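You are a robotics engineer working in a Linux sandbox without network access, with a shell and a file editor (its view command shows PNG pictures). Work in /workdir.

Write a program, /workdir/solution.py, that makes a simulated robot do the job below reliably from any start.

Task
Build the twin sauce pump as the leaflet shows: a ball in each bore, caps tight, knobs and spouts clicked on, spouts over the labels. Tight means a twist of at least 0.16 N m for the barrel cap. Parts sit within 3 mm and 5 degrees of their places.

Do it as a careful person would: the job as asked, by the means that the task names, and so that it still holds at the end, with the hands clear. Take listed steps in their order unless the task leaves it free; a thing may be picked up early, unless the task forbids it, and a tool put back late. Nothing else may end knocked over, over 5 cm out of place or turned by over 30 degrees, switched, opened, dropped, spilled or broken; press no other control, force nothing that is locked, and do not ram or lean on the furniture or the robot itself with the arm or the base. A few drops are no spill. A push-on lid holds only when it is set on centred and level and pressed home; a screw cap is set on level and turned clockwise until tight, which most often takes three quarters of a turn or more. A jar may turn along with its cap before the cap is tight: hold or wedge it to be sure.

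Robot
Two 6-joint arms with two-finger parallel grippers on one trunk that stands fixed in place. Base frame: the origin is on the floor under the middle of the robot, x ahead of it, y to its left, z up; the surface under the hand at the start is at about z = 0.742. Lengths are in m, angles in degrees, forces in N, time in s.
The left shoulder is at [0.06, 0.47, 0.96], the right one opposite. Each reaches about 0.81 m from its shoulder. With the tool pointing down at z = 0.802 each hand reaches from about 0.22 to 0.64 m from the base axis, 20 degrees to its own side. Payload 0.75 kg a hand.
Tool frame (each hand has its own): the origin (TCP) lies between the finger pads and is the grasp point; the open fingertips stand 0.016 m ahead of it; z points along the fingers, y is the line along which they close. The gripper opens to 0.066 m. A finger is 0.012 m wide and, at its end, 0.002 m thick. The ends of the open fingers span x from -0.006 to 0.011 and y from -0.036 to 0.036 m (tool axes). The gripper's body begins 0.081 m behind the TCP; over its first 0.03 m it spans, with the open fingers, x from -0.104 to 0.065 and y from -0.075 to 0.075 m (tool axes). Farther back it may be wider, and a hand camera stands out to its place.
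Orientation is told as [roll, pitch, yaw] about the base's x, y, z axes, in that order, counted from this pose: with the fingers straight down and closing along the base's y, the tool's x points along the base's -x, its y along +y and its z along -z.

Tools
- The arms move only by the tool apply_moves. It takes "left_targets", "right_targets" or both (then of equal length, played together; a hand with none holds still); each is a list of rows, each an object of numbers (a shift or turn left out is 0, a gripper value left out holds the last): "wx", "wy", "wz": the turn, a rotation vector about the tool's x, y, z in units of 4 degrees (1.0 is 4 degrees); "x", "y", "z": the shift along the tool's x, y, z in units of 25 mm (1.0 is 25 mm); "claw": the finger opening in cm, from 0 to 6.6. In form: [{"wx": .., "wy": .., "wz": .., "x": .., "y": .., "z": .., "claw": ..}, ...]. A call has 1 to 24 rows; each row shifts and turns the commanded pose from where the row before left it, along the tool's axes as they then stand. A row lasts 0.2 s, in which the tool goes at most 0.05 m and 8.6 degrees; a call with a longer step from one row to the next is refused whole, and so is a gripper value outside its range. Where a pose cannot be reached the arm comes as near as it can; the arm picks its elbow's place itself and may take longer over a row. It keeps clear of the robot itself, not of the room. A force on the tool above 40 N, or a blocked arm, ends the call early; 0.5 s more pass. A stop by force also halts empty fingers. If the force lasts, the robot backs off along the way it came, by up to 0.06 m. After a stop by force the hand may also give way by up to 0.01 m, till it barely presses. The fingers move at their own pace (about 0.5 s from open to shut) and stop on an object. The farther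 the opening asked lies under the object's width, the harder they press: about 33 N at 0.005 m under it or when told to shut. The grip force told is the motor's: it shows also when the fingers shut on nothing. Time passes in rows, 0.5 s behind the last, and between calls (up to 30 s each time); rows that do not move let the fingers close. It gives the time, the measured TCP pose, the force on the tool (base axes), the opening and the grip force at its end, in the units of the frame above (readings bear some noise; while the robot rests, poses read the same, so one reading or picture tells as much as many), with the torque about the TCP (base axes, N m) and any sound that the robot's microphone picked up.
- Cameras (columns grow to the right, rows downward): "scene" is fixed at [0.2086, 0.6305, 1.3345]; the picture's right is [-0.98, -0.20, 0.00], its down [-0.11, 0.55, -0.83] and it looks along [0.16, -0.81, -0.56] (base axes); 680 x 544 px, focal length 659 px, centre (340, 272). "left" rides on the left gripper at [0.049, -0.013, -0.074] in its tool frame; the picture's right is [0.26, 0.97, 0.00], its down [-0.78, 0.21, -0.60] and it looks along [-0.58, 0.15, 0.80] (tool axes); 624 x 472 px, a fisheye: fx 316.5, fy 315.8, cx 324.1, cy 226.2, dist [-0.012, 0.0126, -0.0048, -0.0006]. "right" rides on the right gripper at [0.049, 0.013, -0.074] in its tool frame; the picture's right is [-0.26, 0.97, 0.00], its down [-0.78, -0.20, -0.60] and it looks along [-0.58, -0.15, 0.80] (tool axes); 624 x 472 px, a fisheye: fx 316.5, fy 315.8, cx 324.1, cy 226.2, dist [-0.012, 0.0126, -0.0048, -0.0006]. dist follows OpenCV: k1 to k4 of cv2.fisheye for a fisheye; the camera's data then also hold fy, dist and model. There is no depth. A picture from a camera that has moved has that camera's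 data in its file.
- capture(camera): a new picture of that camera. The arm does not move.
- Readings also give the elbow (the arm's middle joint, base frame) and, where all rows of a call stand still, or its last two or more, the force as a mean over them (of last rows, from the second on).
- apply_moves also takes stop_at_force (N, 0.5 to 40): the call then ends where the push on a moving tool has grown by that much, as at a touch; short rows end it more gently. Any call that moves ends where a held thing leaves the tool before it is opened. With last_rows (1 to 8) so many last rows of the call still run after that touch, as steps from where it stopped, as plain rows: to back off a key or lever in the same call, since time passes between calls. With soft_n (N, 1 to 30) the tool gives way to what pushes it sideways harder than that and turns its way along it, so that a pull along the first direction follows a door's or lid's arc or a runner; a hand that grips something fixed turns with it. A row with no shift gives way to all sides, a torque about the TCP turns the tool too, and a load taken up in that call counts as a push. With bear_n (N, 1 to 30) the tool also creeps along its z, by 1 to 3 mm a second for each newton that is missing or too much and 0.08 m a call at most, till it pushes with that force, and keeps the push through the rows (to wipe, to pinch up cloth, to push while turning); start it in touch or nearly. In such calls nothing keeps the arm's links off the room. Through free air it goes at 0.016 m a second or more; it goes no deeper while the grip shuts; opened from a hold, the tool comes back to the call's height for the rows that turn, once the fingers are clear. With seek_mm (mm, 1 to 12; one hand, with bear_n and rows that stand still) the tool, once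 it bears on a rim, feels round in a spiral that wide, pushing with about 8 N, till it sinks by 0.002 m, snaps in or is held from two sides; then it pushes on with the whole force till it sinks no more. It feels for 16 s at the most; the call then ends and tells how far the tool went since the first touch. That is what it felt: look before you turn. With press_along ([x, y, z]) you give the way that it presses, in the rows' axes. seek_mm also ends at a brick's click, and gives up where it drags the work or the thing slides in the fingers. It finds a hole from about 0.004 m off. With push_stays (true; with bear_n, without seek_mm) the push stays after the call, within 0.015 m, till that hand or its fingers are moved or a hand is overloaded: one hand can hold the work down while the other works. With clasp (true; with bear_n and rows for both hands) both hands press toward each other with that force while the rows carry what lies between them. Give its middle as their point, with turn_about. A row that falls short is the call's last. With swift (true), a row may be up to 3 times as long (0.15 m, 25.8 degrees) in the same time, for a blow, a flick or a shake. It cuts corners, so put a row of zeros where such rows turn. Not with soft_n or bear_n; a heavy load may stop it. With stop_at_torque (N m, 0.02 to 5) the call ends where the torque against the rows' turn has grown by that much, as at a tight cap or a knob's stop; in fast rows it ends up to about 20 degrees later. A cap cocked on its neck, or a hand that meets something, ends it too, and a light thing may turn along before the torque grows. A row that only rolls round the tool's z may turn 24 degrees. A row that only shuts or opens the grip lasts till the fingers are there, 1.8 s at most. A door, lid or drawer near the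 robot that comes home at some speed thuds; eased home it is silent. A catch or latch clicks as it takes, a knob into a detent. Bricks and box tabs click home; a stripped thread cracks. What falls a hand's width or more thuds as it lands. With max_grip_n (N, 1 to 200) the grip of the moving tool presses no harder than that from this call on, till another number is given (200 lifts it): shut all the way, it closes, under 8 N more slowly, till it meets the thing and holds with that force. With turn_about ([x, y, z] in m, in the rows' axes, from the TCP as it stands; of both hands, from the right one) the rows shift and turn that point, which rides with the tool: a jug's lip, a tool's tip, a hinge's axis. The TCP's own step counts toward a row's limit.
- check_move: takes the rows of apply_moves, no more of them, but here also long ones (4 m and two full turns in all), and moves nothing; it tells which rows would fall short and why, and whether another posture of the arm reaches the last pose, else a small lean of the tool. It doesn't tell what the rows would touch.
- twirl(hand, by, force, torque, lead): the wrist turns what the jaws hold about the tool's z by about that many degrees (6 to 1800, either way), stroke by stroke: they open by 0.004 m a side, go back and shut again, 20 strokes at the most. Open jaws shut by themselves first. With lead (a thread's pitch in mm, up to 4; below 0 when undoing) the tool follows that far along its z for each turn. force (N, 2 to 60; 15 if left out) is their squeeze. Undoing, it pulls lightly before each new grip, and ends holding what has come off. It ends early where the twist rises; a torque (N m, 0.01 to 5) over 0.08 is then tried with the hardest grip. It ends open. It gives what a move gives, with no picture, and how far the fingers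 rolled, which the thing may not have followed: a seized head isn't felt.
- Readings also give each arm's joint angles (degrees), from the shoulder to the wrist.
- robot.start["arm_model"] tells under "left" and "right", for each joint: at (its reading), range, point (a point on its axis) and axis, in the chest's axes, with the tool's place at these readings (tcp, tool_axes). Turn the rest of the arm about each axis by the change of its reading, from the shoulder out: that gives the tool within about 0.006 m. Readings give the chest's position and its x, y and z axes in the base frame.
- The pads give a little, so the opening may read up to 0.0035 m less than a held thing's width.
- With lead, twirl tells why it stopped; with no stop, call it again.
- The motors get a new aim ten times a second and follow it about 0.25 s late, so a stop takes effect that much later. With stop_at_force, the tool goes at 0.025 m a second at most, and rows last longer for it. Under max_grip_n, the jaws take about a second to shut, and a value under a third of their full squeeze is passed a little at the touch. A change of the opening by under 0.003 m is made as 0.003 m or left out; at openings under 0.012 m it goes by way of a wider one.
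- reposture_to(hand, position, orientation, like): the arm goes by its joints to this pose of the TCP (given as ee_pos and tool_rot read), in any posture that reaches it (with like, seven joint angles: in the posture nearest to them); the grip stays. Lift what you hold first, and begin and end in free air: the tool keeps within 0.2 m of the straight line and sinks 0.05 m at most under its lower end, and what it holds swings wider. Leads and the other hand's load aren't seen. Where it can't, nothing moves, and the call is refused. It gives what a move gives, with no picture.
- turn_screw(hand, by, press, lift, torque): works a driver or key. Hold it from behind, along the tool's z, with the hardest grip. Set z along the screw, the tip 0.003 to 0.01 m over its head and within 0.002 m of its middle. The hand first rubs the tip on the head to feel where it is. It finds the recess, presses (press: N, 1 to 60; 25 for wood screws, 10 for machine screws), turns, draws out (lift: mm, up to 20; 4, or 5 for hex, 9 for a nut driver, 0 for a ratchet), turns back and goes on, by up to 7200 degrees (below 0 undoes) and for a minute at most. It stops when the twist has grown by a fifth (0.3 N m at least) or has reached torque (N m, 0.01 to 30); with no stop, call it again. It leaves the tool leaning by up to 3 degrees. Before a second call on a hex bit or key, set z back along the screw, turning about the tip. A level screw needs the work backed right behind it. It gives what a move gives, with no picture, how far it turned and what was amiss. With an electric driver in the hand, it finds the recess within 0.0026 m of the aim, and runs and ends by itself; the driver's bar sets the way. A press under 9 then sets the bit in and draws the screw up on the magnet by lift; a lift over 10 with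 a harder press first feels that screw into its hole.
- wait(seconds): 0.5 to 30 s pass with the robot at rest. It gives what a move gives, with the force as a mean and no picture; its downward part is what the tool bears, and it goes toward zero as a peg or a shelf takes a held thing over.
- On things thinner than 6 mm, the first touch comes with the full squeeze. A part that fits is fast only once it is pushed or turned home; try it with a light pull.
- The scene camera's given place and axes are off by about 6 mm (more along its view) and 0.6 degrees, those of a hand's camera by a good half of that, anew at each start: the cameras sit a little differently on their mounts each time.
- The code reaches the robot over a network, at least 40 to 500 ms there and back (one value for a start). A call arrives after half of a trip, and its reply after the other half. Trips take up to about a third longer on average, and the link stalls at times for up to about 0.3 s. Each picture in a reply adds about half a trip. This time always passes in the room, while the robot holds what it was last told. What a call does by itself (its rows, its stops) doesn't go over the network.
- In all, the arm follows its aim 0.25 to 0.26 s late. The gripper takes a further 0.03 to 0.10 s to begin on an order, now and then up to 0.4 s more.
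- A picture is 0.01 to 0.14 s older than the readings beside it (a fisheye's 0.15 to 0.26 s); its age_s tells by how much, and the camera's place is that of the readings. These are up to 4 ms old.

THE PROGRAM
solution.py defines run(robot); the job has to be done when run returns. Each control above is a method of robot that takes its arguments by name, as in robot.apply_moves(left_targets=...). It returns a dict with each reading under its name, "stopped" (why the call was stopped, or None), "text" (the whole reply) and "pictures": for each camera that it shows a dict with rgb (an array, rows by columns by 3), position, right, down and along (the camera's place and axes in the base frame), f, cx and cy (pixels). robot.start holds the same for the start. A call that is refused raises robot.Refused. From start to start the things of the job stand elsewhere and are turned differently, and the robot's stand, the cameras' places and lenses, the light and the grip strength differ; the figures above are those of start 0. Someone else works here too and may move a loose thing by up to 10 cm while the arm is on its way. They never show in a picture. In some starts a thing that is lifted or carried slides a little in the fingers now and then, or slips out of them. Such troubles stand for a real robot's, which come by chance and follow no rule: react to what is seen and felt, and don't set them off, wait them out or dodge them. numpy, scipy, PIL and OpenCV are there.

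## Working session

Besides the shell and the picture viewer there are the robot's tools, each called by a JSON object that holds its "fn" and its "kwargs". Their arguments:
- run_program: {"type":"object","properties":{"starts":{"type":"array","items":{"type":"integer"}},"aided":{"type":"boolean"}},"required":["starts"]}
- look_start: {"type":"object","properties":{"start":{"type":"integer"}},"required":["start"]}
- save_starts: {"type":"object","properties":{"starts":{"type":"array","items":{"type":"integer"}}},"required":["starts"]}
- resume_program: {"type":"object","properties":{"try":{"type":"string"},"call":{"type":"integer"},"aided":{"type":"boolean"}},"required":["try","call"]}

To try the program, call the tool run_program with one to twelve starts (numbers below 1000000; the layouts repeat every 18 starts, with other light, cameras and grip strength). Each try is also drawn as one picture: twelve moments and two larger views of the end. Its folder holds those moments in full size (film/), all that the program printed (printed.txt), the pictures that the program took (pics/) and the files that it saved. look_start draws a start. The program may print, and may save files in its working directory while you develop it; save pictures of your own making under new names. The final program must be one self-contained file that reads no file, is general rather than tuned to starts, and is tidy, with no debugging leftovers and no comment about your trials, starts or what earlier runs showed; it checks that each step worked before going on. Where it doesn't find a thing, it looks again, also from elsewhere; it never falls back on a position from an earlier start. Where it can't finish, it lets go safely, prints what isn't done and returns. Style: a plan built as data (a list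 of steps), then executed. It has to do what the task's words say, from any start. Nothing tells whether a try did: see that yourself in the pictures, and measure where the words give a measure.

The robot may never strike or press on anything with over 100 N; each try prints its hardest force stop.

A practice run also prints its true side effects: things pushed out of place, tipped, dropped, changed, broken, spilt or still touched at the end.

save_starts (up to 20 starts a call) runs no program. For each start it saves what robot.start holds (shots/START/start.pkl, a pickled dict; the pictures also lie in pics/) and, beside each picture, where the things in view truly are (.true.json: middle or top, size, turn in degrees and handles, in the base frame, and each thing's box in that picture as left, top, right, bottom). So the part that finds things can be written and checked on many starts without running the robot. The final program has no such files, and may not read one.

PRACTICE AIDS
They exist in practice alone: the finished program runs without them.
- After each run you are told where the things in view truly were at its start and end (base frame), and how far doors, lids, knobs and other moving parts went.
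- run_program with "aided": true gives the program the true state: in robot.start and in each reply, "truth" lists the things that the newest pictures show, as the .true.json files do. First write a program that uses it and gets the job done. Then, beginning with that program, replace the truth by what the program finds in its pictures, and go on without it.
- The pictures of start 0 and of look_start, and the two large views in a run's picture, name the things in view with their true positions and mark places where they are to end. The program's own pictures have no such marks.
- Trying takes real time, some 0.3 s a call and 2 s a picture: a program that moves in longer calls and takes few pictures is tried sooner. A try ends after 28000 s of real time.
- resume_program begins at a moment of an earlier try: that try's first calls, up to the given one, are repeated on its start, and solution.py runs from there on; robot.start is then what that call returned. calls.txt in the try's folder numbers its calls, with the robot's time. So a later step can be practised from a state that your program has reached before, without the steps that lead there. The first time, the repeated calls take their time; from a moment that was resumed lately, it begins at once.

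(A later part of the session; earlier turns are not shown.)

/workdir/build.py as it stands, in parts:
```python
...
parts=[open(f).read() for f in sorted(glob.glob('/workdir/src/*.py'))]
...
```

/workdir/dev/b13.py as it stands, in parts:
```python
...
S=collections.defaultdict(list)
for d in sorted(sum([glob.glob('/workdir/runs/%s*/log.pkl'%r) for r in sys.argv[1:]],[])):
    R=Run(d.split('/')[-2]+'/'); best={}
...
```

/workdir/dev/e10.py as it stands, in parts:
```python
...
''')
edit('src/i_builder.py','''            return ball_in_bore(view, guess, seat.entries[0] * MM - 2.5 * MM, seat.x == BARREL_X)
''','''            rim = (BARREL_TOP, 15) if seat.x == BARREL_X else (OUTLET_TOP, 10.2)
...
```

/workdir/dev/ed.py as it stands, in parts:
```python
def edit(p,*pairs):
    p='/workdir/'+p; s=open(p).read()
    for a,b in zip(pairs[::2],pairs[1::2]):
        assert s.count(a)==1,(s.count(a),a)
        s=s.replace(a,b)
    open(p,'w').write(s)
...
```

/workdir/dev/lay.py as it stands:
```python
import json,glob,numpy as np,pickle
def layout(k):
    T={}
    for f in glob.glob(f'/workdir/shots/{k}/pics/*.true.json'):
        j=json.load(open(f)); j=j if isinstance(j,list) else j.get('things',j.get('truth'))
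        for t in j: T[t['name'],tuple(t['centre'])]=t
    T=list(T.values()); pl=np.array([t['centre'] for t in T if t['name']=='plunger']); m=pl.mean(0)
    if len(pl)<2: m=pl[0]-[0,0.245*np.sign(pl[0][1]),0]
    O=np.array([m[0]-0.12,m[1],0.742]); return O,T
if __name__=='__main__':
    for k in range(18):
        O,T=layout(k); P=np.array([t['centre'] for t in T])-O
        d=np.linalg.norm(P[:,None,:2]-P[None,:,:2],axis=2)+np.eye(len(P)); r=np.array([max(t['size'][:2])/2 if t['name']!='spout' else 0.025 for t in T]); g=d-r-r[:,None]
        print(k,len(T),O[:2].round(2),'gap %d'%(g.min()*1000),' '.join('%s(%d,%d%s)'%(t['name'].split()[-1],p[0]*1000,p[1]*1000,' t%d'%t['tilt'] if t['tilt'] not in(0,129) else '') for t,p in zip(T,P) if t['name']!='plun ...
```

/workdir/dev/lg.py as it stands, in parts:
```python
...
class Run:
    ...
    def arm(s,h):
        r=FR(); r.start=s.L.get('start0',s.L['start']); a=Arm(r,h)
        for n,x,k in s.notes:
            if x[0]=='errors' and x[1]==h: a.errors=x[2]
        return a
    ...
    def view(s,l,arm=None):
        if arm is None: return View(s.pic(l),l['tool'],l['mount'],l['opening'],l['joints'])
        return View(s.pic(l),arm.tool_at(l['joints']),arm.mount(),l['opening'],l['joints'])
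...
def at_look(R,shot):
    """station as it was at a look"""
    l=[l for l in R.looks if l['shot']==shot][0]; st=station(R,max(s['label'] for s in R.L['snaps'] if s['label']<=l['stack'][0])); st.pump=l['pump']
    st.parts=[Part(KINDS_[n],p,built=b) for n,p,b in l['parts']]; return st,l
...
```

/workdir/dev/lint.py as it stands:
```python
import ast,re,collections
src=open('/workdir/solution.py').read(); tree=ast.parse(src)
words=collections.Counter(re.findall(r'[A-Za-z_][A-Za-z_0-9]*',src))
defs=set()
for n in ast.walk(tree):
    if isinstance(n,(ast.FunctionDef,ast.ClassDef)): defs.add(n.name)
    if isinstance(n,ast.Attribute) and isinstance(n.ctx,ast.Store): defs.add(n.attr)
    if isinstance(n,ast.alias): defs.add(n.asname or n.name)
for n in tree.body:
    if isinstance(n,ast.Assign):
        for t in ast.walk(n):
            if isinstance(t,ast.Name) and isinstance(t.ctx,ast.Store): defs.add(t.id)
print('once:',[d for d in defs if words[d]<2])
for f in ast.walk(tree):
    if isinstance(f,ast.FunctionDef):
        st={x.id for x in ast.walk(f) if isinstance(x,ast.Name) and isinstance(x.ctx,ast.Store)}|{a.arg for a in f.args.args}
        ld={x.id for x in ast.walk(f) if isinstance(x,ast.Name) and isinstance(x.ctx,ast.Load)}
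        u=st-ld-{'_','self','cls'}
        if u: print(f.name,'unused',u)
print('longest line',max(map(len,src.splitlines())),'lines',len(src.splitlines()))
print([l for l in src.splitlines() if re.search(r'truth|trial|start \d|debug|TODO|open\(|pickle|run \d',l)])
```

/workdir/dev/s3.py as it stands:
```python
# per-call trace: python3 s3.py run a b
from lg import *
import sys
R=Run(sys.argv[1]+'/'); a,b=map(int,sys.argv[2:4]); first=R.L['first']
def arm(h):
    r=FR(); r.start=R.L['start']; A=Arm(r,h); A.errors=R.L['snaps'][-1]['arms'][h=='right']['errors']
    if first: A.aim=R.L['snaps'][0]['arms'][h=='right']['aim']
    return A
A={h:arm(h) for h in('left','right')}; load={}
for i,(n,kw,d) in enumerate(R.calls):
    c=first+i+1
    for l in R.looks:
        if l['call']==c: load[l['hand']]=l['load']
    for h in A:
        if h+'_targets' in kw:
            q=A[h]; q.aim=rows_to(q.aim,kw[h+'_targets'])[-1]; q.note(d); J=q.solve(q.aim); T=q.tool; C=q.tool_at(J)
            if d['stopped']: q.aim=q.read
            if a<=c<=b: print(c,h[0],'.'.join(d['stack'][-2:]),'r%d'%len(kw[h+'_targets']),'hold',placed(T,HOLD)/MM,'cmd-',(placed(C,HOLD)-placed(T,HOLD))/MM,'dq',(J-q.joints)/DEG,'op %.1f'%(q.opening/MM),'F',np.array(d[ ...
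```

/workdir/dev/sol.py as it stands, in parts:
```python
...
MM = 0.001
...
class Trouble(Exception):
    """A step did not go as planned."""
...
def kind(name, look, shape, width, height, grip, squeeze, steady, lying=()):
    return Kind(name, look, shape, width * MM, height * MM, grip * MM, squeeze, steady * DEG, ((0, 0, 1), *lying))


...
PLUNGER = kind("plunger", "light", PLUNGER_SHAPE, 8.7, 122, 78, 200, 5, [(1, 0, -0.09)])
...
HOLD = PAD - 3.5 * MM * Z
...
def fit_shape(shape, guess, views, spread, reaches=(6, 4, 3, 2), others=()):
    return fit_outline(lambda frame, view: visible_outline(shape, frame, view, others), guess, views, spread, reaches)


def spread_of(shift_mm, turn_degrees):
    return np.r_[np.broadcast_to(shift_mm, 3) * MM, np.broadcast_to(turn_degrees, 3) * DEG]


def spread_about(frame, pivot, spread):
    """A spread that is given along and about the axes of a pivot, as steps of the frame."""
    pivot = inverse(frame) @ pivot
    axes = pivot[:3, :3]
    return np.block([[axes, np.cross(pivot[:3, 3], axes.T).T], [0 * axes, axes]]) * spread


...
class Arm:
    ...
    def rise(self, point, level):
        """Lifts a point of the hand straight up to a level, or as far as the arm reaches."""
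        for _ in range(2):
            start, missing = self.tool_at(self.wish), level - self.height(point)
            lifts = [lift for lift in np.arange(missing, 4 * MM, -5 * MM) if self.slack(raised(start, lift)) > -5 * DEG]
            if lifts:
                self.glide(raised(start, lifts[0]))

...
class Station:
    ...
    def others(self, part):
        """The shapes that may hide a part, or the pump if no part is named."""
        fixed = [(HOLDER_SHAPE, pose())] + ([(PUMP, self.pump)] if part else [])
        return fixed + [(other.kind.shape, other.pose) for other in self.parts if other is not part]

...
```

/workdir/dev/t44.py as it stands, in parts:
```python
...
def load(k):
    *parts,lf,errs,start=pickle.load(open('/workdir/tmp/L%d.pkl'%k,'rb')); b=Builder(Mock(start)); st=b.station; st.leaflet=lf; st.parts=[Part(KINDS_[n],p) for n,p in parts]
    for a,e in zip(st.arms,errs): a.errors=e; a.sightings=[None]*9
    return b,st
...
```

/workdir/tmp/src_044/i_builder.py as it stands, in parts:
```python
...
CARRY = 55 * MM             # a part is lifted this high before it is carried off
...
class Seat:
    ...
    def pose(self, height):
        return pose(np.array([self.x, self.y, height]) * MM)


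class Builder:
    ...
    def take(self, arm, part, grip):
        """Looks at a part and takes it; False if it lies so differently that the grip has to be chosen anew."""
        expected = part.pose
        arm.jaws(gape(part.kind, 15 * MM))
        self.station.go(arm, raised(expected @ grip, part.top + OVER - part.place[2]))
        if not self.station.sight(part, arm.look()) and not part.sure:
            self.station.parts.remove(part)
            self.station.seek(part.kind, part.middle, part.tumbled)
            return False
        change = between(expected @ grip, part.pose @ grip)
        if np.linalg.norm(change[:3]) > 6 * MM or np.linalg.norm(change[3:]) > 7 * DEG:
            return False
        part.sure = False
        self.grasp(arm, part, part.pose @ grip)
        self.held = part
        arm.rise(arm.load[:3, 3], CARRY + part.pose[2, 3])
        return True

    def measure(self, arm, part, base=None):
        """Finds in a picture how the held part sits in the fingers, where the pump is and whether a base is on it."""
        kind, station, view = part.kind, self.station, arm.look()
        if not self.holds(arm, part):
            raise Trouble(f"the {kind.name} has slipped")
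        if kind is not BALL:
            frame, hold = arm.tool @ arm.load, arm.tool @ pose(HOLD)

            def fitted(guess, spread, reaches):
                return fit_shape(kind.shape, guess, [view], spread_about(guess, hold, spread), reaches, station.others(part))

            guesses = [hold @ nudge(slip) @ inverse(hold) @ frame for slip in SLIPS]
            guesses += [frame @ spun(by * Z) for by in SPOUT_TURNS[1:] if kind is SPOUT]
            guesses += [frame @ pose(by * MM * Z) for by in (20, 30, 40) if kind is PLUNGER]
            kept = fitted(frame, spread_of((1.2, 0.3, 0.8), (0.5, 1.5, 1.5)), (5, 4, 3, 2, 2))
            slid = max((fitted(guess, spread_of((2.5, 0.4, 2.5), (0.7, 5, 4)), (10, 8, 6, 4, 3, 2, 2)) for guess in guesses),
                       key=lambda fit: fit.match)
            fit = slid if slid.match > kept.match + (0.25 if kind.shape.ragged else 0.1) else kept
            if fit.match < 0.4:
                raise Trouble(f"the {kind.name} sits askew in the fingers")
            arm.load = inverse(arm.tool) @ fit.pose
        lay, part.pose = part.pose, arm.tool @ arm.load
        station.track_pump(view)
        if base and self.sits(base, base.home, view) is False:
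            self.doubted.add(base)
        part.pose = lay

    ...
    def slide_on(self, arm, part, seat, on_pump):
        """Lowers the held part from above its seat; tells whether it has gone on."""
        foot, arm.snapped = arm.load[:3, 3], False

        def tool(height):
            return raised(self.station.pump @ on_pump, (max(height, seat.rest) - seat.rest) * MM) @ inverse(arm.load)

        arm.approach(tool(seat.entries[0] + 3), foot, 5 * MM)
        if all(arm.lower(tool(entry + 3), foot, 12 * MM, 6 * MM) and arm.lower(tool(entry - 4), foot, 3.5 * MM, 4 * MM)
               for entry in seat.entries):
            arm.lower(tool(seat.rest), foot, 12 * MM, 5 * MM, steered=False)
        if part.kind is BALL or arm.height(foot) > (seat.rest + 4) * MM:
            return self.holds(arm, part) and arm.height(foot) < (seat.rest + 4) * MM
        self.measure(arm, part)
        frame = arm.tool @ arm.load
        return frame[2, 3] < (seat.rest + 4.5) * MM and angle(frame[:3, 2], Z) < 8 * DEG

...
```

View /workdir/tmp/a.png

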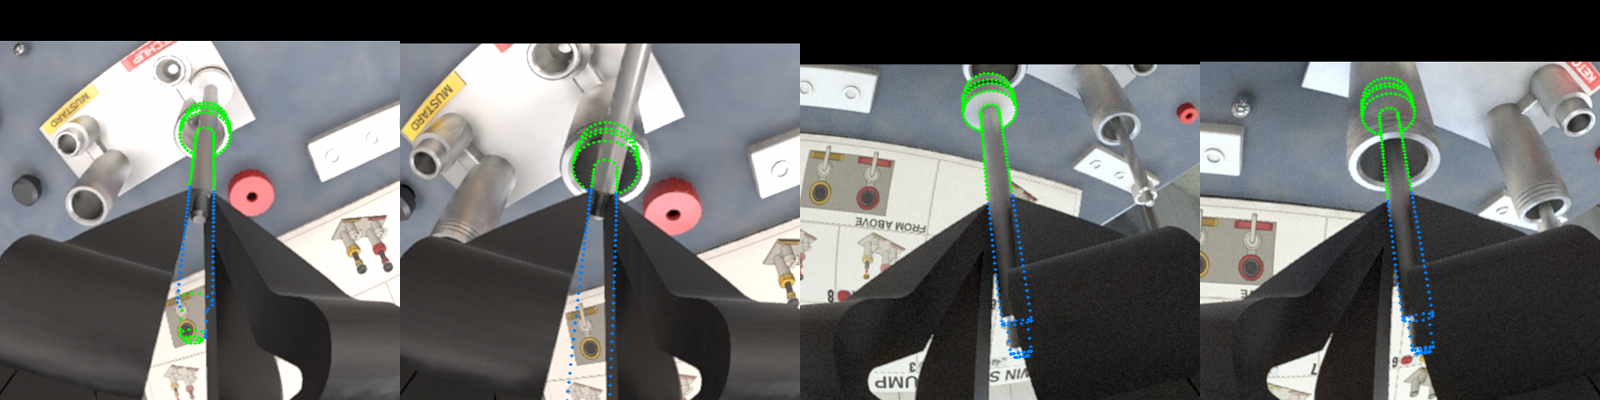

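```bash
cd /workdir/dev; python3 s3.py 045_start207 150 200 | cut -c1-190; cat > b14.py <<'E'
from lg import *
import sys,collections
S=collections.defaultdict(list)
for d in sorted(sum([glob.glob('/workdir/runs/%s*/log.pkl'%r) for r in sys.argv[1:]],[])):
    L=pickle.load(open(d,'rb')); G=collections.defaultdict(list)
    for f in L.get('fits',[]):
        if f['stack'][-1]=='measure' and f['name']!='pump': G[f['shot'],f['name'],f['stack'][-2]].append(f['match'])
    for (shot,name,how),m in G.items(): S[name,how].append((round(float(m[0] if max(m)<=m[0]+0.1 else max(m)),2),d.split('/')[-2][1:].replace('_start','/'),shot))
for k,a in sorted(S.items()): print(k,len(a),sorted(a)[:6])
E
python3 b14.py 03 04
```

```text
150 l approach.lower r2 hold [-146.   179.7  130.8] cmd- [-3.4 -0.3 -5.1] dq [-0.1  0.5  0.6 -0.6 -0.8 -0.1] op 20.9 F [ 1 -2  5]   
151 l approach.lower r2 hold [-145.2  179.   127.5] cmd- [-3.9  0.1 -4. ] dq [-0.1  0.3  0.6 -0.7 -0.5  0.4] op 20.9 F [ 1 -1  5]   
152 l grasp.lower r3 hold [-146.2  179.3  118.7] cmd- [-3.3  0.1 -4.1] dq [ 0.1  0.5  0.4 -0.9 -0.4  0.8] op 20.9 F [1 0 5]   
153 l grasp.lower r3 hold [-145.9  179.3  109.1] cmd- [-3.2  0.3 -3.4] dq [ 0.   0.3  0.5 -0.8 -0.5  0.9] op 20.9 F [1 0 5]   
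154 l grasp.lower r3 hold [-145.9  179.    99.7] cmd- [-3.1  0.6 -2.9] dq [-0.   0.3  0.4 -0.6 -0.2  0.4] op 20.9 F [ 2 -1  5]   
155 l grasp.lower r3 hold [-145.4  178.6   91.6] cmd- [-3.4  1.3 -3.7] dq [-0.   0.3  0.6 -0.5 -0.5  0.2] op 20.9 F [ 1 -2  4]   
156 l grasp.lower r3 hold [-145.6  180.2   84.3] cmd- [-3.4  0.3 -5. ] dq [-0.3  0.7  0.4 -0.3 -0.6 -0.2] op 20.9 F [ 2 -2  5]   
157 l grasp.lower r2 hold [-144.8  180.5   78.9] cmd- [-4.2 -0.6 -4.6] dq [-0.3  0.7  0.4 -0.8 -0.6  0.5] op 20.9 F [ 2 -1  4]   
158 l grasp.lower r2 hold [-145.3  179.    76.6] cmd- [-4.2  0.1 -3.5] dq [-0.2  0.5  0.4 -0.8 -0.3  0.2] op 20.9 F [ 2 -2  4]   
159 l shut.jaws r4 hold [-145.6  179.2   76.3] cmd- [-4.  -0.1 -3.2] dq [-0.2  0.4  0.4 -0.8 -0.3  0.2] op 7.8 F [-1  0  7]   
160 l take.rise r8 hold [-145.3  176.8  132. ] cmd- [ 0.8 -2.3  4.7] dq [ 0.2 -1.   0.  -0.7 -0.2  0.5] op 5.2 F [ 1  1 -8]   
161 l hover.go r15 hold [ 24.5  49.  180.6] cmd- [-0.  -2.3  0.7] dq [-0.  -0.2  0.2 -0.5 -0.6  0.1] op 5.2 F [-12   9  -3]   
163 l slide_on.approach r3 hold [ 26.2  48.2 189. ] cmd- [-1.9 -0.7  9.5] dq [-0.  -1.7  1.  -0.5 -0.9  0.1] op 5.2 F [ 11 -10   0]   
164 l approach.lower r2 hold [ 27.6  47.8 185.3] cmd- [-3.8  0.1 -3.8] dq [-0.1 -0.1  0.9 -0.5 -0.5 -0. ] op 5.2 F [ 0 -2  5]   
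165 l approach.lower r2 hold [ 26.2  48.9 180.3] cmd- [-4.   0.4 -4.1] dq [-0.  -0.3  1.2 -0.6 -0.8 -0.1] op 5.2 F [ 2 -2  4]   
166 l approach.lower r2 hold [ 25.5  49.6 175.5] cmd- [-3.9  0.1 -4.4] dq [-0.1 -0.   0.8 -0.5 -0.4 -0.2] op 5.2 F [ 2 -2  4]   
167 l approach.lower r2 hold [ 24.9  50.  169.1] cmd- [-3.5 -0.1 -3.1] dq [-0.1 -0.3  1.1 -0.5 -0.8 -0.1] op 5.2 F [ 3 -2  3]   
168 l approach.lower r2 hold [ 25.3  49.6 166.4] cmd- [-3.6  0.1 -4.5] dq [-0.1 -0.1  1.1 -0.5 -0.9  0. ] op 5.2 F [ 2 -1  4]   
169 l approach.lower r2 hold [ 25.8  49.1 164.2] cmd- [-4.1  0.7 -4.3] dq [-0.1 -0.3  1.4 -0.5 -1.1  0.1] op 5.2 F [ 0 -2  5]   
170 l slide_on.lower r2 hold [ 25.5  49.6 160.6] cmd- [-3.9  0.5 -4.3] dq [-0.1 -0.2  1.3 -0.4 -0.9  0.1] op 5.2 F [0 0 4]   
171 l slide_on.lower r2 hold [ 24.8  50.  157. ] cmd- [-3.2  0.1 -3.9] dq [-0.1 -0.1  0.9 -0.4 -0.6  0.1] op 5.2 F [ 2 -2  4]   
172 l slide_on.lower r3 hold [ 24.5  50.2 145.5] cmd- [-3.  -0.1 -4.4] dq [-0.1 -0.   0.9 -0.4 -0.8  0.2] op 5.2 F [0 0 4]   
173 l slide_on.lower r3 hold [ 24.1  50.4 134.5] cmd- [-2.6 -0.3 -5.4] dq [-0.1  0.2  0.8 -0.4 -0.9  0.2] op 5.2 F [1 0 6]   
174 l slide_on.lower r3 hold [ 24.   50.2 123.4] cmd- [-2.6 -0.  -6.3] dq [-0.1  0.3  0.9 -0.3 -1.1  0.2] op 5.2 F [ 0 -2  7]   
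175 l slide_on.lower r3 hold [ 24.6  49.6 114.1] cmd- [-3.3  0.6 -7.5] dq [-0.1  0.4  1.  -0.3 -1.1  0.2] op 5.2 F [ 1 -1  8]   
176 l slide_on.lower r2 hold [ 25.8  48.3 108.2] cmd- [-4.5  2.  -7.5] dq [-0.   0.2  1.3 -0.4 -1.   0.2] op 5.2 F [-2  1  9]   
177 l slide_on.lower r2 hold [ 26.6  47.6 107.4] cmd- [-5.3  2.6 -9. ] dq [-0.   0.3  1.3 -0.5 -0.8  0.3] op 5.2 F [ 1 -1  9]   
178 l slide_on.lower r2 hold [ 26.5  47.6 106.7] cmd- [ -5.3   2.7 -10. ] dq [-0.   0.5  1.2 -0.5 -0.8  0.3] op 5.2 F [ 2 -2 11]   
180 l set_aside.rise r11 hold [ 24.4  49.  176.2] cmd- [ 0.1 -0.9 15. ] dq [ 0.1 -2.   0.5 -0.4 -0.5  0.3] op 4.9 F [ 0  0 -8]   
181 l set_aside.rise r3 hold [ 23.7  49.8 187.6] cmd- [ 0.7 -1.5 13.5] dq [ 0.1 -1.8  0.3 -0.4 -0.6  0.2] op 4.9 F [ 1 -1 -8]   
182 l hover.go r16 hold [-140.4  174.5  120.2] cmd- [ -9.7   5.7 -11.2] dq [-0.3  1.1  1.3 -0.4 -0.2 -0.3] op 5.2 F [ 0 -1 20]   
184 l let_go.lower r3 hold [-138.   172.2  115.8] cmd- [-16.1  11.7 -20.7] dq [-0.2  2.5  2.1 -0.6 -0.1  0.1] op 5.2 F [-4  2 40]   
185 l let_go.lower r2 hold [-133.5  167.3  116. ] cmd- [-20.7  16.8 -28.7] dq [-0.1  3.6  2.7 -0.5 -0.2  0.2] op 5.2 F [-3  1 17]   
186 l let_go.lower r3 hold [-135.9  170.4  120.4] cmd- [-12.9   9.1 -15.8] dq [-0.2  1.8  1.5 -0.6  0.5  0.1] op 5.2 F [ 1 -1 -7]   
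187 l let_go.jaws r4 hold [-136.6  170.6  120.7] cmd- [-12.2   9.  -16.2] dq [-0.2  1.8  1.6 -0.4  0.  -0.1] op 30.2 F [-1  0 -7]   
188 l peer.go r11 hold [-41.1  35.5 221.6] cmd- [ -8.2   2.4 -31.6] dq [-0.2  2.9  1.8 -0.8 -0.7 -0.2] op 30.2 F [-7  8 -4]   
190 l peer.go r21 hold [-163.3  181.2  120.4] cmd- [-18.3  15.1 -22.1] dq [-1.   2.3  2.3 -3.4 -1.1  1.2] op 30.2 F [ 0 -1  4]   
192 l take.jaws r4 hold [-163.4  181.8  119.9] cmd- [-18.2  14.4 -21.6] dq [-1.1  2.2  2.3 -3.3 -1.1  1.1] op 39.1 F [ 1 -1  3]   
193 l take.go r23 hold [-143.1  168.3  157.3] cmd- [-13.3   9.9 -20.4] dq [ 0.1  2.6  1.9 -0.7  0.2  0.5] op 39.1 F [-2  1  2]   
195 l grasp.jaws r4 hold [-143.1  168.2  157. ] cmd- [-13.4  10.  -20.1] dq [ 0.1  2.6  1.9 -0.7  0.2  0.5] op 21.2 F [-2  2  3]   
196 l grasp.approach r2 hold [-139.   171.3  157.5] cmd- [-11.4   9.3 -18.6] dq [ 0.   2.7  1.5 -0.3  0.5 -0. ] op 21.2 F [-7  6 -2]   
197 l approach.lower r3 hold [-138.2  172.1  149.3] cmd- [-15.7  11.7 -22.5] dq [-0.1  2.6  2.5 -0.5 -0.3 -0.1] op 21.2 F [ 0 -1  6]   
198 l approach.lower r3 hold [-138.6  174.1  140.5] cmd- [-15.9  13.3 -23.3] dq [-0.1  2.7  2.7 -0.1 -0.5 -0.3] op 21.2 F [ 1 -2  5]   
199 l approach.lower r2 hold [-137.3  176.8  133.2] cmd- [-17.4  12.7 -23.5] dq [-0.1  2.8  2.7 -0.5 -0.6  0.4] op 21.2 F [ 2 -1  5]   
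200 l approach.lower r2 hold [-137.3  176.7  128.7] cmd- [-18.3  12.8 -22.9] dq [-0.1  2.6  2.9 -0.7 -0.7  0.6] op 21.2 F [ 2 -1  5]   
('cap', 'hover') 102 [(0.51, '30/2', 95), (0.58, '42/200', 93), (0.6, '39/26', 68), (0.61, '44/200', 62), (0.63, '32/12', 71), (0.65, '32/8', 66)]
('cap', 'slide_on') 92 [(0.6, '44/200', 63), (0.61, '42/200', 94), (0.63, '39/29', 69), (0.64, '39/19', 77), (0.65, '30/11', 70), (0.65, '31/4', 83)]
('collar', 'hover') 91 [(0.57, '45/216', 128), (0.59, '39/18', 107), (0.59, '39/22', 96), (0.6, '39/26', 95), (0.61, '39/22', 100), (0.61, '45/207', 112)]
('collar', 'slide_on') 85 [(0.53, '45/207', 113), (0.6, '32/5', 113), (0.61, '39/22', 97), (0.62, '30/11', 107), (0.62, '39/28', 105), (0.62, '45/210', 100)]
('knob', 'hover') 98 [(0.6, '45/219', 100), (0.64, '32/6', 114), (0.67, '45/214', 111), (0.7, '31/4', 106), (0.7, '42/210', 159), (0.71, '30/6', 124)]
('knob', 'slide_on') 80 [(0.64, '45/219', 101), (0.66, '42/214', 151), (0.68, '32/6', 111), (0.7, '31/4', 107), (0.7, '32/6', 115), (0.7, '39/22', 105)]
('plunger', 'hover') 119 [(0.31, '45/207', 44), (0.41, '45/207', 42), (0.47, '30/3', 68), (0.52, '30/3', 61), (0.52, '30/3', 65), (0.55, '45/207', 40)]
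('plunger', 'slide_on') 98 [(0.37, '45/207', 43), (0.4, '45/210', 36), (0.45, '45/210', 44), (0.46, '42/210', 99), (0.48, '30/3', 69), (0.48, '44/210', 36)]
('spout', 'hover') 186 [(0.59, '32/12', 43), (0.61, '30/10', 46), (0.62, '31/4', 49), (0.64, '39/29', 49), (0.65, '32/15', 51), (0.65, '32/6', 44)]
('spout', 'slide_on') 75 [(0.57, '42/200', 68), (0.62, '39/29', 57), (0.63, '42/207', 100), (0.65, '42/210', 67), (0.66, '32/12', 49), (0.66, '32/5', 48)]
('spout', 'square') 37 [(0.65, '32/17', 60), (0.7, '32/17', 77), (0.7, '32/17', 107), (0.72, '32/17', 70), (0.72, '32/17', 104), (0.74, '32/17', 65)]
('spring', 'hover') 116 [(0.37, '45/207', 96), (0.51, '39/28', 96), (0.52, '44/113', 144), (0.52, '45/207', 97), (0.52, '45/214', 74), (0.53, '45/207', 94)]
('spring', 'slide_on') 85 [(0.57, '32/5', 105), (0.57, '42/216', 126), (0.57, '44/113', 161), (0.59, '32/12', 98), (0.61, '42/113', 101), (0.62, '45/214', 93)]
```

```bash
cd /workdir/dev; cat > e12.py <<'E'
from ed import *
edit('src/i_builder.py',
'''        self.held = part
        arm.rise(arm.load[:3, 3], CARRY + part.pose[2, 3])
        return True
''','''        self.held, opening = part, arm.opening
        arm.rise(arm.load[:3, 3], CARRY + part.pose[2, 3])
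        if abs(arm.opening - opening) > 1.5 * MM:       # it has slid
            self.measure(arm, part)
            arm.rise(arm.load[:3, 3], CARRY + part.pose[2, 3])
        return True
''',
'''    def measure(self, arm, part, base=None):''','''    def measure(self, arm, part, base=None, least_match=0.4):''',
'''for by in (20, 30, 40) if kind is PLUNGER]''','''for by in (-39, -25, 20, 30, 40) if kind is PLUNGER]''',
'''            if fit.match < 0.4:
                raise Trouble(f"the {kind.name} sits askew''','''            if fit.match < least_match:
                raise Trouble(f"the {kind.name} sits askew''',
'''        self.measure(arm, part)
        frame = arm.tool @ arm.load
''','''        self.measure(arm, part, least_match=0.3 if part.kind is PLUNGER else 0.4)       # in the barrel only its rod shows
        frame = arm.tool @ arm.load
''')
E
python3 e12.py; cd ..; python3 build.py; cd dev; python3 lint.py; cat > b15.py <<'E'
# opening change while lifting; and the held plunger with the new guesses
from lg import *
import sys,collections
ch=[]
for d in sorted(sum([glob.glob('/workdir/runs/%s*/log.pkl'%r) for r in ('039','042','044','045')],[])):
    name=d.split('/')[-2]; R=Run(name+'/'); C=R.calls
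    for i,(n,kw,r) in enumerate(C):
        if r['stack'][-2:]==('take','rise') and C[i-1][2]['stack'][-2:]!=('take','rise'):
            h='left' if 'left_targets' in kw else 'right'; ch.append((round(abs(r[h+'_grip_width']-C[i-1][2][h+'_grip_width'])*1000,1),name,i+1))
    out=[]
    for l in R.looks:
        if l['stack'][-1]=='measure' and l['held'] is not None and l['parts'][l['held']][0]=='plunger':
            st,_=at_look(R,l['shot']); v=R.view(l); part=st.parts[l['held']]; frame,hold=l['tool']@l['load'],l['tool']@pose(HOLD)
            old=max(f['match'] for f in R.L['fits'] if f['shot']==l['shot'] and f['name']=='plunger') if any(f['shot']==l['shot'] and f['name']=='plunger' for f in R.L['fits']) else None
            if old is None: continue
            F=[fit_shape(PLUNGER.shape,g,[v],spread_about(g,hold,spread_of((2.5,0.4,2.5),(0.7,5,4))),(10,8,6,4,3,2,2),st.others(part)) for g in [frame@pose(by*MM*Z) for by in (-39,-25)]]
            m=max(f.match for f in F)
            if m>old-0.05: out.append((l['shot'],l['stack'][-2],round(old,2),round(m,2),[f.count for f in F]))
    if out: print(name,out)
print(len(ch),sorted(ch)[::-1][:14])
E
python3 b15.py
```

```text
once: []
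longest line 136 lines 2121
[]
045_start207 [(42, 'hover', np.float64(0.41), np.float64(0.45), [150, 199]), (44, 'hover', np.float64(0.33), np.float64(0.74), [225, 221])]
045_start210 [(36, 'slide_on', np.float64(0.44), np.float64(0.47), [53, 69]), (44, 'slide_on', np.float64(0.46), np.float64(0.43), [53, 67])]
045_start214 [(47, 'hover', np.float64(0.69), np.float64(0.67), [107, 182])]
556 [(17.7, '044_start210', 681), (17.7, '044_start200', 651), (17.1, '042_start207', 1191), (7.8, '044_start207', 183), (7.3, '045_start224', 218), (2.6, '045_start207', 160), (0.9, '045_start207', 760), (0.6, '045_start207', 1043), (0.4, '039_start34', 821), (0.3, '045_start214', 954), (0.3, '044_start200', 733), (0.3, '042_start210', 1099), (0.3, '042_start207', 985), (0.3, '042_start207', 342)]
```

```bash
cd /workdir; cat src/a_geometry.py src/e_arm.py src/j_plan.py
```

```text
"""Builds the twin sauce pump with two soft arms and their hand cameras.

All work is planned in the station frame: its origin lies on the mat under the middle of the pump's
plate, x points from the labels to the barrels and y to the ketchup side. Each arm is calibrated
against the pump by its own camera. Lengths are in m, angles in radians unless they are named.
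"""
from contextlib import suppress
from dataclasses import dataclass, replace
from functools import cached_property, lru_cache

import cv2
import numpy as np
from scipy.optimize import least_squares
from scipy.spatial.transform import Rotation

MM = 0.001
DEG = np.pi / 180
X, Y, Z = np.eye(3)


class Trouble(Exception):
    """A step did not go as planned."""


# ---------------------------------------------------------------------------------------------
# Poses (4 x 4 matrices)
# ---------------------------------------------------------------------------------------------

def unit(v):
    return v / (np.linalg.norm(v, axis=-1, keepdims=True) + 1e-12)


def turn(vector):
    """The rotation matrix of a rotation vector."""
    return cv2.Rodrigues(np.asarray(vector, float))[0]


def pose(place=(0, 0, 0), axes=np.eye(3)):
    frame = np.eye(4)
    frame[:3, :3], frame[:3, 3] = axes, place
    return frame


def spun(vector):
    return pose(axes=turn(vector))


def inverse(frame):
    return pose(-frame[:3, :3].T @ frame[:3, 3], frame[:3, :3].T)


def placed(frame, points):
    return np.asarray(points, float) @ frame[:3, :3].T + frame[:3, 3]


def nudge(step):
    """The pose of a shift and a rotation vector."""
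    return pose(step[:3], turn(step[3:]))


def between(start, end):
    """The step for which start @ nudge(step) is end."""
    change = inverse(start) @ end
    return np.r_[change[:3, 3], Rotation.from_matrix(change[:3, :3]).as_rotvec()]


def raised(frame, height):
    return pose(height * Z) @ frame


def swivelled(frame, point, by):
    """The pose turned about the vertical through one of its points."""
    return pose(placed(frame, point), turn(by * Z) @ frame[:3, :3]) @ pose(-point)


def angle(a, b):
    return np.arccos(np.clip(unit(a) @ unit(b), -1, 1))


def yaw(frame):
    return np.arctan2(frame[1, 0], frame[0, 0])


def wrapped(angles):
    return (angles + np.pi) % (2 * np.pi) - np.pi


def aligning(a, b):
    """The smallest rotation that takes direction a to direction b."""
    return turn(unit(np.cross(a, b)) * angle(a, b))


def levelled(frame, point=np.zeros(3)):
    """The pose turned upright about one of its points."""
    return pose(placed(frame, point), aligning(frame[:3, 2], Z) @ frame[:3, :3]) @ pose(-point)


def pointing(place, heading, lean=0.0, roll=0.0):
    """A tool pose: fingers down, leaning toward the heading, rolled about their own length."""
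    return pose(place, turn(heading * Z) @ turn((np.pi - lean) * Y) @ turn(roll * Z))


# ---------------------------------------------------------------------------------------------
# The arms
# ---------------------------------------------------------------------------------------------

# Joints: waist, shoulder, elbow, forearm roll, wrist pitch, wrist roll.
DEAD_BAND = np.array([0.12, 0.72, 0.3, 0.06, 0.08, 0.08]) * DEG     # how far a moving joint trails
STIFFNESS = np.array([43, 265, 227, 10.4, 37, 10.4])                 # N m per radian
LOWEST_JOINTS = np.array([-150, -60, 22, -110, 15, -165]) * DEG
HIGHEST_JOINTS = np.array([150, 77.5, 155, 110, 120, 165]) * DEG
LONGEST_REACH = 0.59                                                 # from the shoulder to the wrist
# How far the joint zeros, the arm's stand, the camera's mount and the fingers are likely off.
ERROR_SPREAD = np.r_[np.array([15, 0.3, 0.4, 4, 3, 5]) * DEG, spread_of((500, 500, 10), (0.5, 0.5, 0.01)),
                     spread_of(4, 0.4), np.array([1, 1, 0.5]) * MM]
NO_ERRORS = np.r_[np.zeros(8), -TABLE_HEIGHT, np.zeros(12)]


class Arm:
    """One arm. 'Read' poses are those of the motors; all others are true poses in the station frame."""

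    def __init__(self, robot, name):
        self.robot, self.name, self.side = robot, name, 1 if name == "left" else -1
        start = robot.start
        model = start["arm_model"][name]
        shoulder, elbow, wrist = (np.array(model["point"][k]) for k in (1, 3, 5))
        self.shoulder = shoulder + start["chest position"]
        self.lengths = [np.linalg.norm(a - b) for a, b in ((shoulder, elbow), (elbow, wrist), (wrist, model["tcp"]))]
        self.errors = NO_ERRORS.copy()
        self.sightings, self.fingers = [], None
        self.note(start)
        self.aim = self.read            # the pose that the motors were last told
        self.wish = self.joints         # the joint angles that were meant by it
        self.bias, self.lead = np.zeros((2, 6))         # added to them against sag and friction
        self.force, self.bearing = 0, HOLD              # how hard a point of the hand presses down
        self.load = None                # the pose of the held part in the tool frame
        self.snapped = False
        self.first_picture = picture = start["pictures"][name]
        axes = Rotation.from_matrix(np.stack([picture[k] for k in ("right", "down", "along")], 1)).as_matrix()
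        self.nominal_mount = inverse(self.read) @ pose(picture["position"], axes)

    # Kinematics

    def links(self, joints):
        """The frames of the six joints and of the tool, by the motors."""
        frames, frame = [], pose(self.shoulder)
        for value, axis, length in zip(joints, (Z, Y, Y, Z, Y, Z), (0, *self.lengths[:2], 0, 0, self.lengths[2])):
            frame = frame @ spun(value * axis)
            frames.append(frame)
            frame = frame @ pose(length * Z)
        return frames + [frame]

    def solve(self, frame):
        """The joint angles of a read pose."""
        upper, fore, hand = self.lengths
        wrist = frame[:3, 3] - hand * frame[:3, 2] - self.shoulder
        waist = np.arctan2(wrist[1], wrist[0])
        elbow = np.arccos(np.clip((wrist @ wrist - upper ** 2 - fore ** 2) / (2 * upper * fore), -1, 1))
        shoulder = angle(Z, wrist) - np.arctan2(fore * np.sin(elbow), upper + fore * np.cos(elbow))
        rest = (turn(waist * Z) @ turn((shoulder + elbow) * Y)).T @ frame[:3, :3]
        return np.array([waist, shoulder, elbow, np.arctan2(rest[1, 2], rest[0, 2]),
                         np.arccos(np.clip(rest[2, 2], -1, 1)), np.arctan2(rest[2, 1], -rest[2, 0])])

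    def tool_at(self, joints, errors=None):
        errors = self.errors if errors is None else errors
        return nudge(errors[6:12]) @ self.links(joints + errors[:6])[-1] @ pose(errors[18:])

    def mount(self, errors=None):
        return nudge((self.errors if errors is None else errors)[12:18]) @ self.nominal_mount

    def joints_for(self, tool):
        return wrapped(self.solve(inverse(nudge(self.errors[6:12])) @ tool @ pose(-self.errors[18:])) - self.errors[:6])

    def slack(self, tool):
        """How far the joints stay from their limits at this pose; below 0 it is out of reach."""
        joints = self.joints_for(tool)
        return min((joints - LOWEST_JOINTS).min(), (HIGHEST_JOINTS - joints).min())

    def jacobian(self, joints, point):
        """How a point of the hand shifts and turns with each joint."""
        frames = nudge(self.errors[6:12]) @ self.links(joints + self.errors[:6])
        axes = np.array([frame[:3, k] for frame, k in zip(frames, (2, 1, 1, 2, 1, 2))])
        arms = placed(self.tool_at(joints), point) - frames[:6, :3, 3]
        return np.vstack([np.cross(axes, arms).T, axes.T])

    @property
    def tool(self):
        return self.tool_at(self.joints)

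    @property
    def base(self):
        return placed(nudge(self.errors[6:12]), self.shoulder)

    def heading(self, place):
        """The direction from the shoulder to a place."""
        return np.arctan2(place[1] - self.base[1], place[0] - self.base[0])

    def calibrate(self):
        """Fits the arm's errors to its sightings of the pump and of its own fingers."""
        def whiten(fit, floor):
            return np.linalg.cholesky(np.linalg.inv(np.linalg.inv(fit.firmness) + np.diag(floor ** 2))).T

        weights = [whiten(fit, spread_of(0.25, 0.05)) for _, _, fit in self.sightings]
        finger_weight = whiten(self.fingers, spread_of(0.15, 0.1))

        def misfit(errors):
            rows = [(errors - NO_ERRORS) / ERROR_SPREAD, finger_weight @ between(self.fingers.pose, nudge(-errors[12:18]))]
            for (joints, camera, fit), weight in zip(self.sightings, weights):
                seen = camera @ inverse(self.tool_at(joints, errors) @ self.mount(errors))
                rows.append(weight @ between(fit.pose, seen))
            return np.concatenate(rows)

        result = least_squares(misfit, self.errors, x_scale=ERROR_SPREAD / 10, loss="soft_l1")
        self.errors = result.x
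        return np.linalg.norm(result.fun[len(NO_ERRORS) + 6:].reshape(-1, 6), axis=1)

    # Talking to the robot

    def note(self, reply):
        axes = Rotation.from_euler("xyz", reply[self.name + "_tool_rot"], degrees=True).as_matrix()
        self.read = pose(reply[self.name + "_ee_pos"], axes @ np.diag([-1, 1, -1]))
        self.joints = self.solve(self.read)
        self.opening = reply[self.name + "_grip_width"]
        self.torque = reply[self.name + "_wrist_torque"][2]     # against a clockwise turn

    def send(self, path, opening=None, rest=2, **options):
        """Commands a path of joint angles."""
        rows, frame = [], self.aim
        for joints in path:
            goal = self.links(joints)[-1]
            step = between(frame, goal)
            count = int(max(np.linalg.norm(step[:3]) / 0.045, np.linalg.norm(step[3:]) / (8.2 * DEG))) + 1
            for left in range(count, 0, -1):
                step = between(frame, goal) / left
                rows.append(dict(zip(("x", "y", "z", "wx", "wy", "wz"), np.r_[step[:3] / 0.025, step[3:] / (4 * DEG)].tolist())))
                frame = frame @ nudge(step)
        rows += [{"x": 0.0} for _ in range(rest)]
        if opening is not None:
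            rows[0]["claw"] = float(np.clip(opening, 0, WIDEST) * 100)
        for first in range(0, len(rows), 24):
            reply = self.robot.apply_moves(**{self.name + "_targets": rows[first:first + 24]}, **options)
            self.note(reply)
            self.snapped |= "snap" in str(reply.get("heard"))
            if reply["stopped"] or "out of reach" in reply["text"]:
                self.aim, self.wish = self.read, self.joints
                self.bias, self.lead, self.force = np.zeros(6), np.zeros(6), 0
                if len(path) or reply["stopped"]:
                    raise Trouble(f"the {self.name} arm was stopped: {reply['stopped'] or 'out of reach'}")
                return
        self.aim = frame

    def look(self):
        picture = self.robot.capture(camera=self.name)["pictures"][self.name]
        return View(picture, self.tool, self.mount(), self.opening, self.joints)

    # Moving

    def push(self):
        """How far the soft joints are told beyond the wish, so that they press."""
        return self.jacobian(self.wish, self.bearing)[2] * -self.force / STIFFNESS

    def follow(self, path, **options):
        """Goes through these joint angles, leading each joint by its dead band."""
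        commands = []
        for joints in path:
            self.lead = np.clip(self.lead + 6 * (joints - self.wish), -DEAD_BAND, DEAD_BAND)
            self.wish = joints
            commands.append(joints + self.bias + self.lead + self.push())
        self.send(commands, **options)

    def travel(self, path, **options):
        """A move through free air: what the joints fall short by is made up for in the next one."""
        self.follow(path, **options)
        self.bias = self.bias + 0.7 * (self.wish - self.joints)

    def swing(self, start, end):
        """Joint angles, one set a row, that lead from one set to another with the wrist on a straight line."""
        wrists = [self.links(joints)[4][:3, 3] for joints in (start, end)]
        count = int(max(np.linalg.norm(wrists[1] - wrists[0]) / 0.03, np.abs(end - start).max() / (6 * DEG))) + 1
        path = []
        for share in np.linspace(0, 1, count + 1)[1:]:
            wrist = wrists[0] + share * (wrists[1] - wrists[0])
            path.append(np.r_[self.solve(pose(wrist + self.lengths[2] * Z))[:3], (start + share * (end - start))[3:]])
        return path

    def lifted(self, joints, level):
        """The joint angles with the wrist raised to a level, and drawn in as far as that needs."""
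        tool = self.tool_at(joints)
        wrist = tool[:3, 3] - self.lengths[2] * tool[:3, 2] - self.base
        height = max(wrist[2], level - self.base[2])
        scale = min(1, np.sqrt(max(LONGEST_REACH ** 2 - height ** 2, 0.01)) / np.hypot(*wrist[:2]))
        shifted = pose(np.r_[wrist[:2] * scale, height] - wrist) @ tool
        return np.clip(self.joints_for(shifted), LOWEST_JOINTS, HIGHEST_JOINTS)

    def facing(self, target, distance, heading, lean, roll=0.0):
        """The tool pose from which the camera sees a target just beyond the fingertips."""
        eye = self.mount()[:3, 3]
        sight = unit(np.array([0, 0, 0.1]) - eye)
        tool = pointing(target, heading, lean, roll)
        return tool @ pose(-eye - distance * sight)

    def line(self, goal, pace):
        """Joint angles, one set a row, that lead straight to a pose."""
        start = self.tool_at(self.wish)
        step = between(start, goal)
        count = int(max(np.linalg.norm(step[:3]) / pace, np.linalg.norm(step[3:]) / (5 * DEG))) + 1
        return [self.joints_for(start @ nudge(step * k / count)) for k in range(1, count + 1)]

    def glide(self, goal, pace=8 * MM):
        self.follow(self.line(goal, pace), rest=1)

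    def height(self, point):
        return placed(self.tool, point)[2]

    def rise(self, point, level):
        """Lifts a point of the hand straight up to a level, or as far as the arm reaches."""
        for _ in range(2):
            start, missing = self.tool_at(self.wish), level - self.height(point)
            lifts = [lift for lift in np.arange(missing, 4 * MM, -5 * MM) if self.slack(raised(start, lift)) > -5 * DEG]
            if lifts:
                self.glide(raised(start, lifts[0]))

    def steer(self, goal, point):
        """Has the wrist, which has little friction, take out what a point of the hand is off sideways."""
        weights, tool = np.r_[1, 1, 0, [0.02] * 3], self.tool
        miss = np.r_[placed(goal, point) - placed(tool, point), Rotation.from_matrix(goal[:3, :3] @ tool[:3, :3].T).as_rotvec()]
        slopes = self.jacobian(self.joints, point)[:, 3:] * weights[:, None]
        self.bias[3:] += 0.7 * np.linalg.lstsq(slopes, miss * weights, rcond=None)[0]

    def lower(self, goal, point, pace, patience, play=0.0, steered=True):
        """Goes down over a pose till a point of the hand truly is at its height there.

        Tells whether it got there. It gives up where the hand falls behind by more than its patience;
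        till the hand first moves, the play of the joints is allowed for too.
        """
        level = placed(goal, point)[2]
        above, owed, sinking = placed(self.tool_at(self.wish), point)[2] - level, -play, not play
        while self.height(point) > level + 0.8 * MM:
            before = self.height(point)
            step = min(pace, before - level + 0.3 * MM + abs(owed) / 3, (before - level) / 2 + 2 * MM)
            if steered and sinking:
                self.steer(goal, point)
            above -= step
            self.glide(raised(goal, above))
            behind = step - 2 * (before - self.height(point))
            sinking = behind < 0
            owed = max(0, owed + behind) if sinking else owed + behind
            if owed > patience:
                self.glide(raised(goal, above + owed))
                return False
        return True

    def approach(self, goal, point, pace=15 * MM):
        """Comes down to a pose through free air."""
        self.glide(raised(goal, placed(self.tool_at(self.wish), point)[2] - placed(goal, point)[2]))
        if not any(self.lower(goal, point, pace, 10 * MM, play=8 * MM) for _ in range(2)):
            raise Trouble(f"something is in the {self.name} hand's way")

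    def bear(self, point, force):
        """From now on, presses a point of the hand down on what it rests on with this force (N)."""
        meant = self.tool_at(self.wish)
        self.wish = self.joints_for(raised(meant, self.height(point) - placed(meant, point)[2]))
        self.force, self.bearing = force, point
        self.lead = DEAD_BAND * np.tanh(2 * self.push() / DEAD_BAND)
        start, end = self.solve(self.aim), self.wish + self.bias + self.lead + self.push()
        self.send([start + share * (end - start) for share in (1 / 3, 2 / 3, 1)])

    def swivel(self, point, by, sink=0.0):
        """Turns the hand about the vertical through one of its points."""
        start = raised(self.tool_at(self.wish), -sink)
        self.glide(swivelled(start, point, by))

    def jaws(self, opening, force=200):
        self.send([], opening=opening, rest=4, max_grip_n=force)

# ---------------------------------------------------------------------------------------------
# The plan, in the leaflet's order
# ---------------------------------------------------------------------------------------------

SIDES = {"red": SIDE_Y, "yellow": -SIDE_Y}      # ketchup and mustard
ROD_TOP = 152.0
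BALL_SEATS = [Seat(BALL, x, y, (rim + 2,), rim + 2, 12) for y in SIDES.values()
              for x, rim in ((BARREL_X, BARREL_TOP), (OUTLET_X, OUTLET_TOP))]
SPOUT_SEATS = [Seat(SPOUT, OUTLET_X, y, (OUTLET_TOP,), 40, 38) for y in SIDES.values()]
PLUNGER_SEATS = [Seat(PLUNGER, BARREL_X, y, (BARREL_TOP,), 30, 30) for y in SIDES.values()]
CAP_SEATS = [Seat(CAPS[colour], BARREL_X, y, (ROD_TOP, BARREL_TOP + 2), 80, 74) for colour, y in SIDES.items()]
SPRING_SEATS = [Seat(SPRING, BARREL_X, y, (ROD_TOP,), 91, 91) for y in SIDES.values()]
COLLAR_SEATS = [Seat(COLLARS[colour], BARREL_X, y, (ROD_TOP,), 127, 127, spring)
                for (colour, y), spring in zip(SIDES.items(), SPRING_SEATS)]
KNOB_SEATS = [Seat(KNOB, BARREL_X, collar.y, (ROD_TOP,), 144, 143, collar) for collar in COLLAR_SEATS]
TALL_SEATS = PLUNGER_SEATS + CAP_SEATS + SPRING_SEATS + COLLAR_SEATS + KNOB_SEATS
SEATS = BALL_SEATS + SPOUT_SEATS + TALL_SEATS


def steps_for(verb, action, seats):
    return [(f"{verb} the {seat.kind.name} at x = {seat.x:.0f}, y = {seat.y:.0f} mm", action, seat) for seat in seats]


PLAN = [
    ("find the pump and the parts", Builder.get_ready, SEATS),
    *steps_for("put in", Builder.set_on, BALL_SEATS),
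    *steps_for("click on", Builder.click_on, SPOUT_SEATS),
    ("bring forward the parts behind the pump", Builder.make_room, TALL_SEATS),
    *steps_for("put in", Builder.set_on, PLUNGER_SEATS),
    *steps_for("screw on", Builder.screw_on, CAP_SEATS),
    *steps_for("put on", Builder.set_on, SPRING_SEATS + COLLAR_SEATS),
    *steps_for("click on", Builder.click_on, KNOB_SEATS),
    ("take the hands away", Builder.finish, SEATS),
]
ATTEMPTS = 8


def carry_through(builder, step):
    """Does a step, anew after trouble; tells whether it worked."""
    text, action, subject = step
    for _ in range(ATTEMPTS):
        try:
            action(builder, subject)
            return True
        except Exception as trouble:
            print(f"Trouble with '{text}': {trouble}")
        try:
            builder.recover()
        except Exception as trouble:
            print(f"Trouble in backing off: {trouble}")
    return False


def run(robot):
    builder = Builder(robot)
    for number, step in enumerate(PLAN):
        if not carry_through(builder, step):
            carry_through(builder, PLAN[-1])
            print("Not done:", "; ".join(text for text, _, _ in PLAN[number:-1]))
            return
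    print("The pump is built.")
```

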